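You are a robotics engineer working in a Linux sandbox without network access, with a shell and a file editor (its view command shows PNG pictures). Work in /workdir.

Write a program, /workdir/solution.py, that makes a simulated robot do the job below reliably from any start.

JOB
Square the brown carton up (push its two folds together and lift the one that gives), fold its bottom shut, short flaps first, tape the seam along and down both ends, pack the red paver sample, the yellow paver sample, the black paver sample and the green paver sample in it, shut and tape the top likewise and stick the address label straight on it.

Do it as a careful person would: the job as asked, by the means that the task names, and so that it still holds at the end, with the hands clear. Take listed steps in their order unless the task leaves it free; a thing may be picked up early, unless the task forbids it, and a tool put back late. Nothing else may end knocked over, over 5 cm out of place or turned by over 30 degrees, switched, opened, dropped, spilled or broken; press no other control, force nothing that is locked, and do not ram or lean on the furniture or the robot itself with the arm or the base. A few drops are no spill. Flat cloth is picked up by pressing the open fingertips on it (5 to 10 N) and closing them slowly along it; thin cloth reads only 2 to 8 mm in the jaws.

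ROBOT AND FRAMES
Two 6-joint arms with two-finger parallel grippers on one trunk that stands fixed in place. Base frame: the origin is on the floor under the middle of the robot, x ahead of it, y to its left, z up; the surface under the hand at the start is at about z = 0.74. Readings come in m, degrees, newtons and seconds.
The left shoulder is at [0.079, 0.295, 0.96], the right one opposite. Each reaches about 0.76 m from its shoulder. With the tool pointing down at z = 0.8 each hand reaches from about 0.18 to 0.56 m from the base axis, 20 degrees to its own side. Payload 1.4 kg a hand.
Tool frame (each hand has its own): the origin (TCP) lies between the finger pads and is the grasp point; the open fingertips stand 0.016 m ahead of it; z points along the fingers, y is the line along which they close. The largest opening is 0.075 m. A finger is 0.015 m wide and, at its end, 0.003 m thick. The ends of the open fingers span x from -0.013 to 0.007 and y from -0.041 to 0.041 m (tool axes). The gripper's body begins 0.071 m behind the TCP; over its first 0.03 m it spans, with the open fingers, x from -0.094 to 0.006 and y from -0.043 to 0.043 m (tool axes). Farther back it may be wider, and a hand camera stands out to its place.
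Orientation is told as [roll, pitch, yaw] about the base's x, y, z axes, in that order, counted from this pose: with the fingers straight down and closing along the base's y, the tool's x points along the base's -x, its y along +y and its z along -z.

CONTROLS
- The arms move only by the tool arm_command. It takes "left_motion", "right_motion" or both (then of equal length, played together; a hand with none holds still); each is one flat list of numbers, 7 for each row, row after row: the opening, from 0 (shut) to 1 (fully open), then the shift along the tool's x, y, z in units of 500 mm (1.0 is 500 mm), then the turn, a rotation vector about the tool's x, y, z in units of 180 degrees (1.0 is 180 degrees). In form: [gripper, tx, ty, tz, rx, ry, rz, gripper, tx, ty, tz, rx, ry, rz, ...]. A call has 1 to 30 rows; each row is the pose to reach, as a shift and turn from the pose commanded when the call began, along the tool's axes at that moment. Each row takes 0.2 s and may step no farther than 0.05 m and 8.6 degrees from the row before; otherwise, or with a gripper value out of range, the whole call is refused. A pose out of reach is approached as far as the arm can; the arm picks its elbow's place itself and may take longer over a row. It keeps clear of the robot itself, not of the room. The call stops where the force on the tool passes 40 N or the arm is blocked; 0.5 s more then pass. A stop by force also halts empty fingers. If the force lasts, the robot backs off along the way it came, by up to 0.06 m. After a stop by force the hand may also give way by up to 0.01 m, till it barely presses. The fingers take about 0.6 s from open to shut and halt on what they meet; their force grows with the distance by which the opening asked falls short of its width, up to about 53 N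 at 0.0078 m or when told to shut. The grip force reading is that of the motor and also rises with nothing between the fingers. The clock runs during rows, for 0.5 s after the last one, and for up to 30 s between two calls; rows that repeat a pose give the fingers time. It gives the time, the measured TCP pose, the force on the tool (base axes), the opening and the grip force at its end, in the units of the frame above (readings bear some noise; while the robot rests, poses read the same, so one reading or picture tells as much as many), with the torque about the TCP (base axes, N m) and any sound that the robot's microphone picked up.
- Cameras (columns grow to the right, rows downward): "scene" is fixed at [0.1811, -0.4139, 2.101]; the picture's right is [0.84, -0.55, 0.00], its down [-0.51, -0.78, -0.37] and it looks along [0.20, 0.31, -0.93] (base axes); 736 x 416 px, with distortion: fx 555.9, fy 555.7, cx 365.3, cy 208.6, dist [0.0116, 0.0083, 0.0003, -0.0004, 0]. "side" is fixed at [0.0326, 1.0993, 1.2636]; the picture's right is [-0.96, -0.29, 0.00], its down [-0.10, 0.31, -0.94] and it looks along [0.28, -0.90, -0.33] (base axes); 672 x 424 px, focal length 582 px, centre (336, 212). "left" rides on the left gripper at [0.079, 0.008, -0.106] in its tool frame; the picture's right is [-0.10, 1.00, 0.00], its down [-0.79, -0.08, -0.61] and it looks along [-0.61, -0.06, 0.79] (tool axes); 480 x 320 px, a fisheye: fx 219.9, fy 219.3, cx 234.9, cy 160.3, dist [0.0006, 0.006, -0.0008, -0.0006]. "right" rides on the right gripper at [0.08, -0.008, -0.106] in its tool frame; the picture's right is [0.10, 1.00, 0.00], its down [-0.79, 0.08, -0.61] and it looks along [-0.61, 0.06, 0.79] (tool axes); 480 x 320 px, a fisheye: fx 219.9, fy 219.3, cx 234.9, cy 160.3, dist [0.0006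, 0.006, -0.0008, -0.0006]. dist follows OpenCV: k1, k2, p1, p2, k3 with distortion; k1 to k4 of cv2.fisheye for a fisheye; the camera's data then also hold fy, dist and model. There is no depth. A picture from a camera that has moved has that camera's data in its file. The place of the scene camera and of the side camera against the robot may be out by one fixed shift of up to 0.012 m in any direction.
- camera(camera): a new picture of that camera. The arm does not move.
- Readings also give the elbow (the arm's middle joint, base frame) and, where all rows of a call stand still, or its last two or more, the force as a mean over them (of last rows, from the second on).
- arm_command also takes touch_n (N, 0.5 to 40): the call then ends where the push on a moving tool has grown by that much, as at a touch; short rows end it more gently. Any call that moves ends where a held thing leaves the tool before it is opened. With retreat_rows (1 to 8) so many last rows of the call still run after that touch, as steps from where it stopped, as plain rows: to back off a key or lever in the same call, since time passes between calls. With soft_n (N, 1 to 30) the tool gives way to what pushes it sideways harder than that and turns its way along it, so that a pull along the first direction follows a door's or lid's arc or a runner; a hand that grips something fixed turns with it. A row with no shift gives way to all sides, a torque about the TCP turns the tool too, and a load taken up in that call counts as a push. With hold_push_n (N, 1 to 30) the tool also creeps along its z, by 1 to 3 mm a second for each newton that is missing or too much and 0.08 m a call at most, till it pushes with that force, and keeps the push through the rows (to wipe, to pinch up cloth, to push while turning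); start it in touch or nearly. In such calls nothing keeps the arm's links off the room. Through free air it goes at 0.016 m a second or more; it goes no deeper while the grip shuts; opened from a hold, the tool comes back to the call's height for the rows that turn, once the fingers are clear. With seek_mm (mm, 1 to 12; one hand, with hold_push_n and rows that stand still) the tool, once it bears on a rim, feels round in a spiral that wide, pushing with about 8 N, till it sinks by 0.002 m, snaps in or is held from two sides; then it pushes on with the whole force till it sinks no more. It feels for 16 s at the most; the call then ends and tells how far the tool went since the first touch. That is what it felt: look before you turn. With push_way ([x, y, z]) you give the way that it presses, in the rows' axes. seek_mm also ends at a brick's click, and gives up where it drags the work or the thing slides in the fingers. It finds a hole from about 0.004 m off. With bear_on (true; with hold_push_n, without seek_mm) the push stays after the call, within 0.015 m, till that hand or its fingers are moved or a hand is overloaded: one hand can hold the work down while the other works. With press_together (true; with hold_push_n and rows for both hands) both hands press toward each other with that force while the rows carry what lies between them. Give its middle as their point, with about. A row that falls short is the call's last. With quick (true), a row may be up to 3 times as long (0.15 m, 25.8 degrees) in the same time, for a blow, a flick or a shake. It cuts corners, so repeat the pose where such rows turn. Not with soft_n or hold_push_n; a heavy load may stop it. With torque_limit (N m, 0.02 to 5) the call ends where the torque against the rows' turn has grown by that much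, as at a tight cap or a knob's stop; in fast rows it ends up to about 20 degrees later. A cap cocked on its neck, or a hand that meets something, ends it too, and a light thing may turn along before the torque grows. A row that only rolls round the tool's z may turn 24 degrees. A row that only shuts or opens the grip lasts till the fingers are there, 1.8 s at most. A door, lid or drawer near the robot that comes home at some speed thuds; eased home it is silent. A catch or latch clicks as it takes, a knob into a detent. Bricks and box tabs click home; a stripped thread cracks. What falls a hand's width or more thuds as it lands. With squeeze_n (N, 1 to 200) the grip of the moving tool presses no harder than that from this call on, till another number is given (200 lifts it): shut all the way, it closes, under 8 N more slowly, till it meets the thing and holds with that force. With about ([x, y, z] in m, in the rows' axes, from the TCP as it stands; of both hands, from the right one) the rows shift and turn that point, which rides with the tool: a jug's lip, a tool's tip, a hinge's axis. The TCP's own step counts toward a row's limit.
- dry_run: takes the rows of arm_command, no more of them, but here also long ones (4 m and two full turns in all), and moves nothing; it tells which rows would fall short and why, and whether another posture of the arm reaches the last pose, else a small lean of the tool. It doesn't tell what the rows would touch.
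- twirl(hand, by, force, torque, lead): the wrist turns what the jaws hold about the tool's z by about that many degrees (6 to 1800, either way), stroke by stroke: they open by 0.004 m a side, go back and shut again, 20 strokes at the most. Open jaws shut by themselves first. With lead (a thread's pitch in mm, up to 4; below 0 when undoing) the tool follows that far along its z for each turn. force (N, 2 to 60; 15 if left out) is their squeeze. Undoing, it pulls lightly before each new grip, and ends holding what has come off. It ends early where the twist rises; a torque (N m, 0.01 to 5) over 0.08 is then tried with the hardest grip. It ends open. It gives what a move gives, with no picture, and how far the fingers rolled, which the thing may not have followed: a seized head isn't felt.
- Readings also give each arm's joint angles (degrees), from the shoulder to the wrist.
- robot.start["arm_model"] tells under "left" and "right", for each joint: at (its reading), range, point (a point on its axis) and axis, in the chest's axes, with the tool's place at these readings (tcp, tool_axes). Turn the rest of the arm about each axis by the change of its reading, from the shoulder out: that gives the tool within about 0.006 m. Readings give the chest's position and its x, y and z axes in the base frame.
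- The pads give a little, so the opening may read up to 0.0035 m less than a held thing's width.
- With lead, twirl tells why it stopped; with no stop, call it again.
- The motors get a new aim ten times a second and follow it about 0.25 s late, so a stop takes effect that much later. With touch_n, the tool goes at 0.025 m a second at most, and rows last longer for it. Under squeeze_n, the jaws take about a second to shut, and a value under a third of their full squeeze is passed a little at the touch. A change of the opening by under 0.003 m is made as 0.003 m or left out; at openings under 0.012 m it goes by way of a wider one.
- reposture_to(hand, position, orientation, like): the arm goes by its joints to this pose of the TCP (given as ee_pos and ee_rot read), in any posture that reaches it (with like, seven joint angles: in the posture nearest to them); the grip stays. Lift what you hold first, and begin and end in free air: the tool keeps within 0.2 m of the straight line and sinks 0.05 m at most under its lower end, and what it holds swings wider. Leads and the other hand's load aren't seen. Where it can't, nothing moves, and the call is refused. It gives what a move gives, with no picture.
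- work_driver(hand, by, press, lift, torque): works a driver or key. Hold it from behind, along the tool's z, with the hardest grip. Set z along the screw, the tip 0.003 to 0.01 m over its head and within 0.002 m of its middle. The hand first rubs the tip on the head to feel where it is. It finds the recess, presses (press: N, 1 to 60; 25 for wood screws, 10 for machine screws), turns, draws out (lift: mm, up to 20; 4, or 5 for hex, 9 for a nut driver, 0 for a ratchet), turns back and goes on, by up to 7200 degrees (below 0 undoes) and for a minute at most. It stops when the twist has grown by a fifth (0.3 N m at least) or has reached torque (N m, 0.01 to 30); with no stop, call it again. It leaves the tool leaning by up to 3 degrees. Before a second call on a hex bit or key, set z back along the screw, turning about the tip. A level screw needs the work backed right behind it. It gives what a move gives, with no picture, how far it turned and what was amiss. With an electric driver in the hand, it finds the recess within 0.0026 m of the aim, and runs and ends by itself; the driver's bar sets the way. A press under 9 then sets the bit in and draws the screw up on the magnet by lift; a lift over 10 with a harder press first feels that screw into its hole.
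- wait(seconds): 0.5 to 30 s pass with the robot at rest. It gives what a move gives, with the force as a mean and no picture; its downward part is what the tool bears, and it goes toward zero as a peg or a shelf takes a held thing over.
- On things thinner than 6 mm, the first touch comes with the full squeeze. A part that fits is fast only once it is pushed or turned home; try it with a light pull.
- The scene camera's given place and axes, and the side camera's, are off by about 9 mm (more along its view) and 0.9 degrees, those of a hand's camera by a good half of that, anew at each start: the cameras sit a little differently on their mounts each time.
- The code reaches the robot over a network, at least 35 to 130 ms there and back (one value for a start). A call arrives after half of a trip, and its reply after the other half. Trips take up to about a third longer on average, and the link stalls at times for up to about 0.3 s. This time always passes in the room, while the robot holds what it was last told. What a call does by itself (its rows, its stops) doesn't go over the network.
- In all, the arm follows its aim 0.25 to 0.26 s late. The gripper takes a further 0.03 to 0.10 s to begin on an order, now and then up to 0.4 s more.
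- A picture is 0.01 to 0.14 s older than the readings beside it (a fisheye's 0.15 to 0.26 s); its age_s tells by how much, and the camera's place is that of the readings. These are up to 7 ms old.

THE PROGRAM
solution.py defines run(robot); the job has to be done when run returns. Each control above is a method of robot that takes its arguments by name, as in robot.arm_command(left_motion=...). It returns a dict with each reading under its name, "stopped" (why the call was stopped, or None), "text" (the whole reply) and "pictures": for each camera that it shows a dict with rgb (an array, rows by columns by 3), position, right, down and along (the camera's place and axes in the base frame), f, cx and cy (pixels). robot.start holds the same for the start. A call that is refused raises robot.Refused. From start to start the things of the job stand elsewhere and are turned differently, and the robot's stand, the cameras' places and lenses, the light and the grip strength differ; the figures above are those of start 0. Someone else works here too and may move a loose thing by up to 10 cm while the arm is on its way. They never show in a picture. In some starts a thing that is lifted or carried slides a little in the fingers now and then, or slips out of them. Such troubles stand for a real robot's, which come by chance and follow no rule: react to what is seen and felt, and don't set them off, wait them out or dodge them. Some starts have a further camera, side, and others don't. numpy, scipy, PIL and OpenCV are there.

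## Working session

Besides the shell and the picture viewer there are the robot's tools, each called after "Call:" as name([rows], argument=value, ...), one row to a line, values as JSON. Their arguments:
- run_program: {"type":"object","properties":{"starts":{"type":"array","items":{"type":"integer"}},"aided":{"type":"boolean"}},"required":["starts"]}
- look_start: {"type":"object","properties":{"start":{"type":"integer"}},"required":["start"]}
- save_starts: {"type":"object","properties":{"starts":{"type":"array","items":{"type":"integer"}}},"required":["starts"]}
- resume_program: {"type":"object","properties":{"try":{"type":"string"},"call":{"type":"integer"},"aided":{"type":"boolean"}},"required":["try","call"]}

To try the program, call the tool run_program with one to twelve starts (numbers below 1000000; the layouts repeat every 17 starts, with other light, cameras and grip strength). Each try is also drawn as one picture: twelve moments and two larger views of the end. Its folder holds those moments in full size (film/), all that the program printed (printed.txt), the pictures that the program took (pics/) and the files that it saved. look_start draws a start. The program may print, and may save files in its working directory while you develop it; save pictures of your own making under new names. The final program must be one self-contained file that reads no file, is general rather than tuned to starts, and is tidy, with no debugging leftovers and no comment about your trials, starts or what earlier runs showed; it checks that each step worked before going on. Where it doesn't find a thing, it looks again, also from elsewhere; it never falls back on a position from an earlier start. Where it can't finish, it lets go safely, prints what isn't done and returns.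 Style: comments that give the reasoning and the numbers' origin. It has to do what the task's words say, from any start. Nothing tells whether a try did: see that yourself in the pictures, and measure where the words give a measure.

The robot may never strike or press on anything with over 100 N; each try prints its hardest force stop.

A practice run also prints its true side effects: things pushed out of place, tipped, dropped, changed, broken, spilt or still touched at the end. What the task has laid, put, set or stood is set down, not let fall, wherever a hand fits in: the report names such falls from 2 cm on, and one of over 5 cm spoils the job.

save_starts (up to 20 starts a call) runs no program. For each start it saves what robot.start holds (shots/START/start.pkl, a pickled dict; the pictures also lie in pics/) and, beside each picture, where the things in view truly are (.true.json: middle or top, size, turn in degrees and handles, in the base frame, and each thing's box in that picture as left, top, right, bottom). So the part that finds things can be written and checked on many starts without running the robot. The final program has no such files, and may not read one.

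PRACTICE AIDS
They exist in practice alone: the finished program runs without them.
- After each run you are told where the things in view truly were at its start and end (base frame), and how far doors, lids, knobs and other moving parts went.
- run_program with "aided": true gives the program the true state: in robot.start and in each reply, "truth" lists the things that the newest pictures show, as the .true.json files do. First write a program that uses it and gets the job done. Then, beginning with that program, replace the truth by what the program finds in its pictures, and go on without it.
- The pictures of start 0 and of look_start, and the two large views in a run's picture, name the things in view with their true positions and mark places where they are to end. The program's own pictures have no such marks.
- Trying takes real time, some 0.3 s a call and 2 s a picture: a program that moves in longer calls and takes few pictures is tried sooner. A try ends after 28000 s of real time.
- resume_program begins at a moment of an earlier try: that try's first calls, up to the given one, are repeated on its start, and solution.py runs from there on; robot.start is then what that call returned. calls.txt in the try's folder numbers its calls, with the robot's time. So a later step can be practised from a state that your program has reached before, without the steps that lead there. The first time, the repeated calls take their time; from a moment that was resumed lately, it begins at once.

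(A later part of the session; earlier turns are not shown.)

View /workdir/v/a.png

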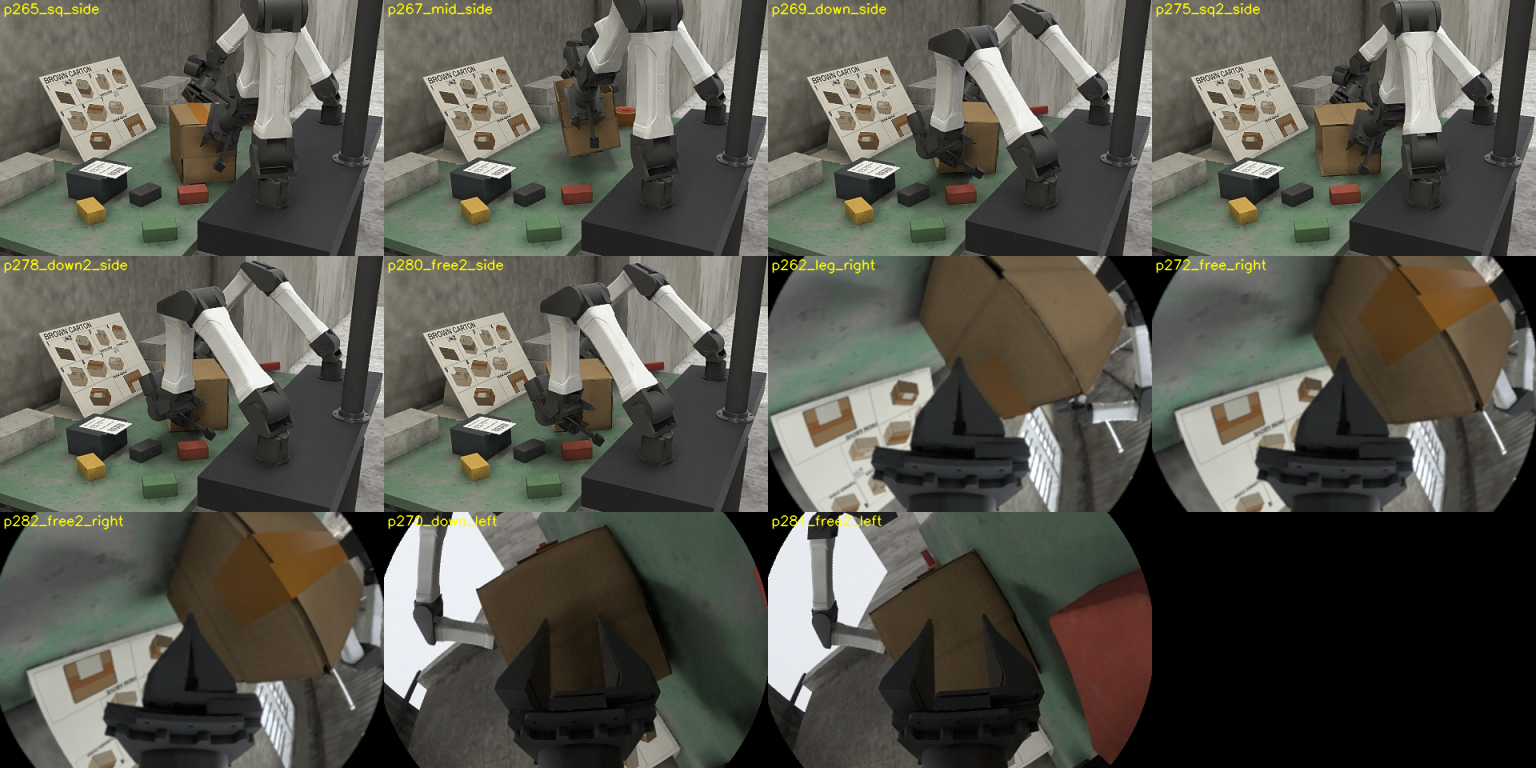

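```bash
cd /workdir; ls; ls dev; wc -l dev/*.py
```

```text
dev
pics
runs
shots
solution.py
start0
v
__pycache__
an_c.py
an_f.py
an_flap.py
an_g.py
an_gun.py
an_j.py
an_k.py
an_kp.py
an_lay.py
an_m.py
an_m2.py
an_o.py
an_p.py
an_r.py
an_tab.py
an_tape.py
an_tape2.py
an_turn.py
an_turn2.py
an_turn3.py
calib.py
calposes.py
cam.py
core.py
dbg.py
design.py
kin.py
lib0.py
mont.py
plan.py
reg.py
search.py
shape.py
x_stand.py
xh.py
   23 dev/an_c.py
   12 dev/an_f.py
   10 dev/an_flap.py
   36 dev/an_g.py
   20 dev/an_gun.py
   47 dev/an_j.py
   43 dev/an_k.py
   16 dev/an_kp.py
   32 dev/an_lay.py
   30 dev/an_m.py
    7 dev/an_m2.py
   11 dev/an_o.py
   23 dev/an_p.py
   15 dev/an_r.py
   13 dev/an_tab.py
   16 dev/an_tape.py
   10 dev/an_tape2.py
   22 dev/an_turn.py
   17 dev/an_turn2.py
   20 dev/an_turn3.py
   32 dev/calib.py
    3 dev/calposes.py
   81 dev/cam.py
  340 dev/core.py
   88 dev/dbg.py
   44 dev/design.py
  152 dev/kin.py
   86 dev/lib0.py
   20 dev/mont.py
   74 dev/plan.py
  111 dev/reg.py
   33 dev/search.py
   50 dev/shape.py
   32 dev/x_stand.py
   29 dev/xh.py
 1598 total
```

```bash
cd /workdir; cat dev/kin.py dev/core.py
```

```text
import numpy as np
from scipy.spatial.transform import Rotation as Rot

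X, Y, Z = np.eye(3)
DOWN = np.diag([-1.0, 1.0, -1.0])   # tool axes at roll = pitch = yaw = 0


def vec(*a):
    return np.array(a, float)


def unit(v):
    return np.asarray(v, float) / np.linalg.norm(v)


def rot(axis, deg):
    x, y, z = unit(axis)
    K = np.array([[0, -z, y], [z, 0, -x], [-y, x, 0]])
    a = np.radians(deg)
    return np.eye(3) + np.sin(a) * K + (1 - np.cos(a)) * K @ K


def spin(i, deg):
    """Turns about the i-th axis, for any number of angles."""
    a, j, k = np.radians(deg), (i + 1) % 3, (i + 2) % 3
    R = np.zeros(np.shape(a) + (3, 3))
    R[..., i, i], R[..., j, j], R[..., k, k], R[..., k, j], R[..., j, k] = 1, np.cos(a), np.cos(a), np.sin(a), -np.sin(a)
    return R


def rotvec(R):
    return Rot.from_matrix(R).as_rotvec()


def from_rotvec(w):
    return Rot.from_rotvec(w).as_matrix()


def rpy_to_R(rpy):
    return Rot.from_euler('xyz', rpy, degrees=True).as_matrix() @ DOWN


def R_to_rpy(R):
    return Rot.from_matrix(R @ DOWN).as_euler('xyz', degrees=True)


def wrap(deg, period=360.0):
    return (deg + period / 2) % period - period / 2


class Pose:
    def __init__(self, p=(0, 0, 0), R=np.eye(3)):
        self.p, self.R = np.array(p, float), np.array(R, float)

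    def __matmul__(self, o):
        if isinstance(o, Pose):
            return Pose(self.p + self.R @ o.p, self.R @ o.R)
        return np.asarray(o, float) @ self.R.T + self.p

    def inv(self):
        return Pose(-self.R.T @ self.p, self.R.T)

    def shifted(self, *d):
        return Pose(self.p + np.ravel(d), self.R)

    def along(self, *d):
        return Pose(self.p + self.R @ np.ravel(d), self.R)

    def turned(self, axis, deg, about=None):
        R = rot(axis, deg)
        c = self.p if about is None else np.asarray(about, float)
        return Pose(c + R @ (self.p - c), R @ self.R)

    def toward(self, o, t):
        return Pose(self.p + t * (o.p - self.p), from_rotvec(t * rotvec(o.R @ self.R.T)) @ self.R)

    def gap(self, o):
        return np.linalg.norm(o.p - self.p), np.degrees(np.linalg.norm(rotvec(o.R @ self.R.T)))

    def __repr__(self):
        return '(%.4f %.4f %.4f | %.1f %.1f %.1f)' % (*self.p, *R_to_rpy(self.R))


class Kinematics:
    """Closed-form model of one arm; the lengths are those of robot.start['arm_model']."""
    SHOULDER, UPPER, FORE, FORE_UP, WRIST, HAND, HAND_X = 0.02, 0.264, 0.245, 0.06, 0.074, 0.1663, 0.044
    LOW = vec(-148, -88, 2, -88, 2, -118)
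    HIGH = vec(173, 118, 175, 88, 178, 118)

    def __init__(self, side):
        self.s = -1.0 if side == 'left' else 1.0    # the left arm's readings are mirrored
        self.base = vec(0.06, -0.3 * self.s, 0.96)

    def chain(self, q):
        """For any number of postures: the tool's place and axes, and a point and the axis of every joint."""
        s, q = self.s, np.moveaxis(np.asarray(q, float), -1, 0)
        R1 = spin(2, s * q[0])
        R2 = R1 @ spin(1, q[1])
        R3 = R2 @ spin(1, q[2] - 90)
        R4 = R3 @ spin(1, q[3])
        R5 = R4 @ spin(2, -s * (q[4] - 90))
        R6 = R5 @ spin(0, s * q[5]) @ spin(1, 90.0)
        p2 = self.base + R1[..., 0] * self.SHOULDER
        p3 = p2 + R2[..., 2] * self.UPPER
        p4 = p3 + R3 @ vec(self.FORE, 0, self.FORE_UP)
        p5 = p4 + R4[..., 0] * self.WRIST
        points = np.stack([self.base + 0 * p2, p2, p3, p4, p5, p5], -2)
        axes = np.stack([s * R1[..., 2], R1[..., 1], R1[..., 1], R1[..., 1], -s * R4[..., 2], s * R5[..., 0]], -2)
        return p5 + R6 @ vec(self.HAND_X, 0, self.HAND), R6, points, axes

    def frames(self, q):
        p, R, points, axes = self.chain(q)
        return Pose(p, R), points, axes

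    def forward(self, q):
        return self.frames(q)[0]

    def jacobian(self, q):
        tool, points, axes = self.frames(q)
        return np.vstack([np.cross(axes, tool.p - points).T, axes.T])

    def inverse(self, T):
        """Joint angles (elbow up), or None where the wrist is out of reach; limits are not applied."""
        s = self.s
        w = T @ vec(-self.HAND_X, 0, -self.HAND) - self.base
        a1 = np.degrees(np.arctan2(w[1], w[0]))
        R1 = rot(Z, a1)
        z = R1.T @ T.R[:, 2]
        a5 = np.degrees(np.arcsin(np.clip(z[1], -1, 1)))
        pitch = np.degrees(np.arctan2(-z[2], z[0]))
        pitch = wrap(pitch - 45) + 45
        R5 = R1 @ rot(Y, pitch) @ rot(Z, a5)
        y = R5.T @ T.R[:, 1]
        a6 = np.degrees(np.arctan2(y[2], y[1]))
        r = np.hypot(w[0], w[1]) - self.SHOULDER - self.WRIST * np.cos(np.radians(pitch))
        h = w[2] + self.WRIST * np.sin(np.radians(pitch))
        fore = np.hypot(self.FORE, self.FORE_UP)
        d = np.hypot(r, h)
        c = (d * d - self.UPPER ** 2 - fore ** 2) / (2 * self.UPPER * fore)
        if abs(c) > 1:
            return None
        bend = np.arccos(c)
        q2 = np.degrees(np.arctan2(r, h) - np.arctan2(fore * np.sin(bend), self.UPPER + fore * c))
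        q3 = np.degrees(bend + np.arctan2(self.FORE_UP, self.FORE))
        return vec(s * a1, q2, q3, pitch + 90 - q2 - q3, 90 - s * a5, s * a6)

    def margin(self, T):
        """Degrees to the nearest joint limit or to the stretched elbow (below 0: out of reach)."""
        q = self.inverse(T)
        if q is None:
            return -99.0
        return min((q - self.LOW).min(), (self.HIGH - q).min(), q[2] - 22)
import re
from reg import *

PARK = vec(-75, 5, 90, 70, 90, 0)
SURVEY = {'left': [[-45, 12, 124, 49, 53, 52], [1, 39, 83, 58, 50, 63], [9, -11, 144, 18, 77, 111], [38, 5, 118, 35, 115, 50], [27, 22, 91, 52, 109, 26], [19, 42, 51, 81, 119, 41], [26, 12, 130, -9, 110, -83], [13, 34, 70, 73, 65, -105], [4, 44, 67, 78, 55, -88]],
          'right': [[-47, 17, 116, 41, 49, 42], [0, 7, 128, 36, 51, 86], [36, 19, 78, 82, 117, 49], [24, 25, 73, 62, 104, 33], [12, 33, 63, 71, 59, -37], [41, 0, 136, 21, 124, -109], [20, 0, 141, -2, 95, -107], [0, 35, 70, 71, 60, -112], [-20, 34, 81, 80, 75, -102]]}
FLEX = vec(0, 0.05, 0.05, 0.27, 0.1, 0.1)
PLAY = vec(0.16, 0.07, 0.07, 0.07, 0.07, 0.07)
DRAG = vec(0.35, 0.7, 0.8, 1.4, 1.2, 1.3)
STIFF = vec(80, 80, 80, 10, 10, 10)
MARKS = np.array([[3.5, -40.1, 15.1], [3.5, 40.1, 15.1], [3.3, -62.3, -70.8], [4.0, 63.4, -63.2]]) / 1000


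class Failed(Exception):
    pass


def weight_torque(kin, q, masses):
    T, P, A = kin.frames(q)
    tau = np.zeros(6)
    for j, m, c in masses(T, P):
        d = c - P[:j + 1]
        tau[:j + 1] += 9.81 * m * (A[:j + 1, 1] * d[:, 0] - A[:j + 1, 0] * d[:, 1])
    return tau


def link_masses(T, P):
    return ((1, 1.2, (P[1] + P[2]) / 2), (2, 0.9, (P[2] + P[3]) / 2), (3, 0.45, (P[3] + P[4]) / 2),
            (4, 0.4, P[4]), (5, 0.7, T @ vec(-0.044, 0, -0.09)))


def pushing(T, force, point):
    T = Pose(T.p, T.R)
    T.bears = (-np.asarray(force, float), point)
    return T


def steps(a, b, v=0.2, w=35, least=1):
    d, ang = a.gap(b)
    fa, fb = getattr(a, 'bears', None), getattr(b, 'bears', None)
    point = (fb or fa or (0, 0 * Z))[1]
    fa, fb = (f[0] if f else 0 * Z for f in (fa, fb))
    n = max(int(max(d / (v * 0.2), ang / (w * 0.2), np.linalg.norm(fb - fa) / 3)) + 1, least)
    return [pushing(a.toward(b, t), -fa - t * (fb - fa), point) for t in np.arange(1, n + 1) / n]


def through(start, poses, v=0.2, w=35):
    out = []
    for T in poses:
        out += steps(out[-1] if out else start, T, v, w)
    return out


class Arm:
    def __init__(self, side, reading):
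        self.side, self.kin = side, Kinematics(side)
        self.offset, self.base, self.mount = np.zeros(6), Pose(), None
        self.opening = 1.0
        self.load = (0.0, vec(0, 0, 0))
        self.bias, self.lead = np.zeros(6), np.zeros(6)
        self.read(reading)
        self.cmd = self.motor
        self.goal = self.at

    def read(self, r):
        s = self.side
        if s + '_ee_pos' in r:
            self.motor = Pose(r[s + '_ee_pos'], rpy_to_R(r[s + '_ee_rot']))
            q = self.kin.inverse(self.motor)
            rough = np.array(r[s + '_joint angles'])[[0, 1, 3, 4, 5, 6]]
            self.q = rough if q is None or np.abs(q - rough).max() > 0.3 else (q + rough) / 2
            self.force, self.torque = np.array(r[s + '_ft_force']), np.array(r[s + '_ft_torque'])
            self.width, self.squeeze = r[s + '_grip_width'], r[s + '_grasp_force']

    def load_torque(self, q, push=None):
        T, P, A = self.kin.frames(q)
        tau = np.zeros(6)
        for force, point in ((-9.81 * self.load[0] * Z, self.load[1]), push or (0 * Z, 0 * Z)):
            tau += (np.cross(T @ point - P, force) * A).sum(1)
        return tau

    def bend(self, q):
        return self.offset + FLEX * (weight_torque(self.kin, q, link_masses) + self.load_torque(q))

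    def pose_of(self, q):
        return self.base @ self.kin.forward(q + self.bend(q))

    @property
    def at(self):
        return self.pose_of(self.q)

    def joints_for(self, T):
        q = self.kin.inverse(self.base.inv() @ T)
        return None if q is None else q - self.bend(q)

    def margin(self, T):
        q = self.kin.inverse(self.base.inv() @ T)
        if q is None:
            return -99.0
        q = q - self.offset
        return min((q - self.kin.LOW).min(), (self.kin.HIGH - q).min(), q[2] - 22)

    def line(self, *poses, v=0.2, w=35):
        return through(self.goal, poses, v, w)

    def swing(self, T, v=0.2, w=35, start=None):
        q0, q1 = self.joints_for(start or self.goal), self.joints_for(T)
        if q1 is None:
            raise Failed('the %s hand cannot reach %s' % (self.side, T))
        P = [self.pose_of(q0 + (q1 - q0) * t) for t in np.linspace(0, 1, 9)]
        d, ang = np.max([a.gap(b) for a, b in zip(P, P[1:])], 0) * 8
        n = int(max(d / (v * 0.2), ang / (w * 0.2))) + 1
        return [self.pose_of(q0 + (q1 - q0) * (i + 1) / n) for i in range(n)]

    def motor_rows(self, path, rest):
        """Poses to command so that the hand truly follows the path."""
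        last = self.joints_for(self.goal)
        rows = []
        for T in path + [path[-1]] * rest:
            q = self.joints_for(T)
            if q is None:
                raise Failed('the %s hand cannot reach %s' % (self.side, T))
            if last is not None:
                self.lead = np.clip(self.lead + 3 * (q - last), -DRAG, DRAG)
            if rest and len(rows) == len(path) + rest - 1:
                self.lead = np.zeros(6)
            last = q
            q = q + self.lead + self.bias - np.degrees(self.load_torque(q, getattr(T, 'bears', None)) / STIFF)
            q = np.clip(q, np.maximum(self.kin.LOW + 0.3, [-999, -999, 17, -999, -999, -999]), self.kin.HIGH - 0.3)
            rows.append(self.kin.forward(q))
        return rows


class Rig:
    def __init__(self, robot):
        self.robot = robot
        self.left, self.right = Arm('left', robot.start), Arm('right', robot.start)
        self.arms = (self.left, self.right)
        self.scene_pose = None

    def call(self, name, **kw):
        r = getattr(self.robot, name)(**kw)
        for a in self.arms:
            a.read(r)
        return r

    def send(self, rows, **kw):
        """Play motor poses, 30 rows a call; the reason if the robot stopped them."""
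        while True:
            fine = {a: [a.cmd] for a in rows}
            for row in zip(*rows.values()):
                d, ang = np.max([p[-1].gap(T) for p, T in zip(fine.values(), row)], 0)
                k = int(max(d / 0.048, ang / 8.3)) + 1
                for p, T in zip(fine.values(), row):
                    p += [p[-1].toward(T, j / k) for j in range(1, k + 1)]
            total = len(p) - 1
            size = -(-total // -(-total // 30))
            motion = {}
            for a, p in fine.items():
                D = [a.cmd.inv() @ T for T in p[1:size + 1]]
                motion[a.side + '_motion'] = [float(x) for T in D for x in (a.opening, *(T.p / 0.5), *(rotvec(T.R) / np.pi))]
            stop = self.call('arm_command', **motion, **kw)['stopped']
            if not stop:
                for a, p in fine.items():
                    a.cmd = p[size]
                if size == total:
                    return None
                rows = {a: p[size + 1:] for a, p in fine.items()}
                continue
            # Any stop sets the commands of both hands to where the hands are.
            row = re.search(r'row (\d+)', stop)
            row = min(int(row.group(1)), size) if row else size
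            idle = {a: a.cmd for a in self.arms if a not in rows}
            for a in self.arms:
                a.cmd = a.motor
            if 'left the tool' in stop:     # a flap leaves the fingers often; grips are checked by their width
                rows = {a: p[row:] for a, p in fine.items()}
                rows.update({a: [T] * (total + 1 - row) for a, T in idle.items()})
                continue
            for a, p in fine.items():
                if "row's line" in stop:
                    line = [S.toward(T, t) for S, T in zip(p, p[1:row + 1]) for t in np.linspace(0, 1, 11)]
                    a.cmd = min(line, key=lambda T: np.linalg.norm(T.p - a.motor.p))
                a.goal, a.lead = a.at, np.zeros(6)
            for a, T in idle.items():
                if "row's line" in stop and T.gap(a.cmd)[0] > 0.008:
                    self.send({a: [T] * 2})
                else:
                    a.goal = a.at
            return stop

    def move(self, paths, rest=2, **kw):
        n = max(len(p) for p in paths.values())
        stop = self.send({a: a.motor_rows(list(p) + [p[-1]] * (n - len(p)), rest) for a, p in paths.items()}, **kw)
        if not stop:
            for a, p in paths.items():
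                a.goal = p[-1]
        return stop

    def go(self, arm, *poses, v=0.2, w=35, **kw):
        return self.move({arm: arm.line(*poses, v=v, w=w)}, **kw)

    def both(self, *pairs, v=0.2, w=35, **kw):
        """Both hands pass their poses, given as (left, right), at the same moments."""
        paths = {a: [a.goal] for a in self.arms}
        for pair in pairs:
            n = max(len(steps(p[-1], T, v, w)) for p, T in zip(paths.values(), pair))
            for p, T in zip(paths.values(), pair):
                p += steps(p[-1], T, v, w, n)
        return self.move({a: p[1:] for a, p in paths.items()}, **kw)

    def jump(self, arm, T, **kw):
        return self.move({arm: arm.swing(T)}, **kw)

    def grip(self, arm, opening, rows=3, **kw):
        arm.opening = opening
        return self.move({arm: [arm.goal] * rows}, rest=0, **kw)

    def trim(self, *arms, tol=0.0015, tries=2):
        """Take out what friction and load left between the goal and the hand (free air only)."""
        for _ in range(tries):
            off = [a for a in arms if a.at.gap(a.goal)[0] > tol or a.at.gap(a.goal)[1] > 1.0]
            if not off:
                return
            for a in off:
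                e = a.joints_for(a.goal) - a.q
                a.lead = np.clip(4 * e, -DRAG, DRAG)
                a.bias += e - np.clip(e, -DRAG, DRAG)
            self.move({a: [a.goal] * 2 for a in off})

    def resync(self, arm):
        T = arm.kin.forward(arm.joints_for(arm.goal) - np.degrees(arm.load_torque(arm.q) / STIFF))
        self.call('reposture_to', hand=arm.side, position=[float(x) for x in T.p], orientation=[float(x) for x in R_to_rpy(T.R)])
        arm.cmd, arm.bias, arm.lead = T, np.zeros(6), np.zeros(6)

    def look(self, camera):
        p = Picture(self.call('camera', camera=camera)['pictures'][camera])
        for a in self.arms:
            if a.side == camera:
                p.q, p.lag = a.q, np.tanh((a.q - a.kin.inverse(a.cmd)) / 0.3)
                if a.mount is None:
                    a.mount = a.motor.inv() @ p.pose
                p.pose = a.pose_of(a.q + PLAY * p.lag) @ a.mount
        if camera == 'scene' and self.scene_pose:
            p.pose = self.scene_pose
        return p

    def park(self, *arms):
        self.move({a: a.swing(a.pose_of(PARK)) for a in arms or self.arms})


def finger_marks(pictures):
    """Pixels of the two fingertips and the fingers' two outer corners; the hand stays put in its own pictures."""
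    g = np.percentile(np.array([p.rgb.max(-1) for p in pictures], np.float32), 85, axis=0)
    g = cv2.resize(g.astype(np.float32), None, fx=4, fy=4, interpolation=cv2.INTER_CUBIC)
    dark, light = np.median(g[1080:1200, 760:1160]), np.median(g[200:400, 500:1400])
    n, lab = cv2.connectedComponents((g < 0.55 * dark + 0.45 * light).astype(np.uint8))
    hand = lab == np.bincount(lab[1080:1200, 760:1160].ravel(), minlength=n)[1:].argmax() + 1
    v, u = np.nonzero(hand[:1100])
    marks = []
    for side, dv, du in ((-1, 1, 0), (1, 1, 0), (-1, 0, 1), (1, 0, 1)):
        half = (u - 940) * side > 0
        s = (-dv * v + du * side * u)[half]
        top = s > s.max() - 4
        marks.append((u[half][top].mean(), v[half][top].mean()))
    return (np.array(marks) + 0.5) / 4 - 0.5


def level_hit(T, rays, z=TABLE):
    d = rays @ T.R.T
    return (T.p + d * ((z - T.p[2]) / d[:, 2])[:, None])[:, :2]


def calibrate(rig, scene, shots):
    """Fit the scene camera's pose and each arm's joint zeros, base and camera mount to the pictures."""
    grid = Grid()
    ref = texture(scene, grid)[0]
    given = scene.pose
    mounts = {a: a.mount for a in rig.arms}
    marks = {a: shots[a][0].local_rays(finger_marks(shots[a])) for a in rig.arms}
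    spread = np.r_[[0.009] * 3, [0.012] * 3, np.tile(np.r_[0.008, 0.015, 0.015, [0.04] * 3, [0.006] * 3, [0.008] * 3, 0.012, 0.012, 0.006, 0.004, 0.006], 2)]

    def apply(z):
        x = z * spread
        for a, y in zip(rig.arms, (x[6:23], x[23:])):
            a.offset, a.mount = np.degrees(y[:6]), nudged(mounts[a], y[6:12])
            a.base = Pose().turned(X, np.degrees(y[15]), a.kin.base).turned(Y, np.degrees(y[16]) - 0.5, a.kin.base).shifted(y[12:15])
        return nudged(given, x[:6])

    def camera_pose(a, p):
        return a.pose_of(p.q + PLAY * p.lag) @ a.mount

    def misses(z):
        S = apply(z)
        return [level_hit(camera_pose(a, p), rays) - level_hit(S, seen) for a, p, rays, seen in pairs]

    def residual(z):
        out = [m.ravel() / 0.006 for m in misses(z)]
        for a in rig.arms:
            d = a.mount.inv() @ (MARKS if a is rig.right else MARKS[[1, 0, 3, 2]] * [1, -1, 1])
            out.append((d / np.linalg.norm(d, axis=1)[:, None] - marks[a]).ravel() / 0.002)
        return np.concatenate(out + [z])

    z = np.zeros(len(spread))
    for final in (False, True):
        scene.pose = apply(z)
        ref = texture(scene, grid)[0]
        pairs = []
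        for a in rig.arms:
            for p in shots[a]:
                found = locate(p, ref, grid, camera_pose(a, p), final)
                if found and len(found[1]) >= 20:
                    pick = np.random.default_rng(0).permutation(len(found[1]))[:60]
                    pairs.append((a, p, p.local_rays(found[1][pick]), scene.local_rays(scene.project(found[2][pick]))))
        for _ in range(3):
            z = least_squares(residual, z, max_nfev=4, loss='soft_l1', f_scale=2.0).x
            rms = np.array([np.sqrt((m ** 2).mean()) for m in misses(z)])
            if rms.max() < 0.003:
                break
            pairs.pop(rms.argmax())
    rig.scene_pose = scene.pose = apply(z)
    for a in rig.arms:
        a.goal = a.pose_of(a.kin.inverse(a.cmd))
        for p in shots[a]:
            p.pose = camera_pose(a, p)
    return [sum(p[0] is a for p in pairs) for a in rig.arms], rms


def survey(rig):
    rig.park()
    for a in rig.arms:
        rig.resync(a)
    scene = rig.look('scene')
    shots = {a: [] for a in rig.arms}
    for i in range(9):
        rig.move({a: a.swing(a.pose_of(vec(*SURVEY[a.side][i]))) for a in rig.arms})
        for a in rig.arms:
            shots[a].append(rig.look(a.side))
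    rig.park()
    return scene, shots, calibrate(rig, scene, shots)
```

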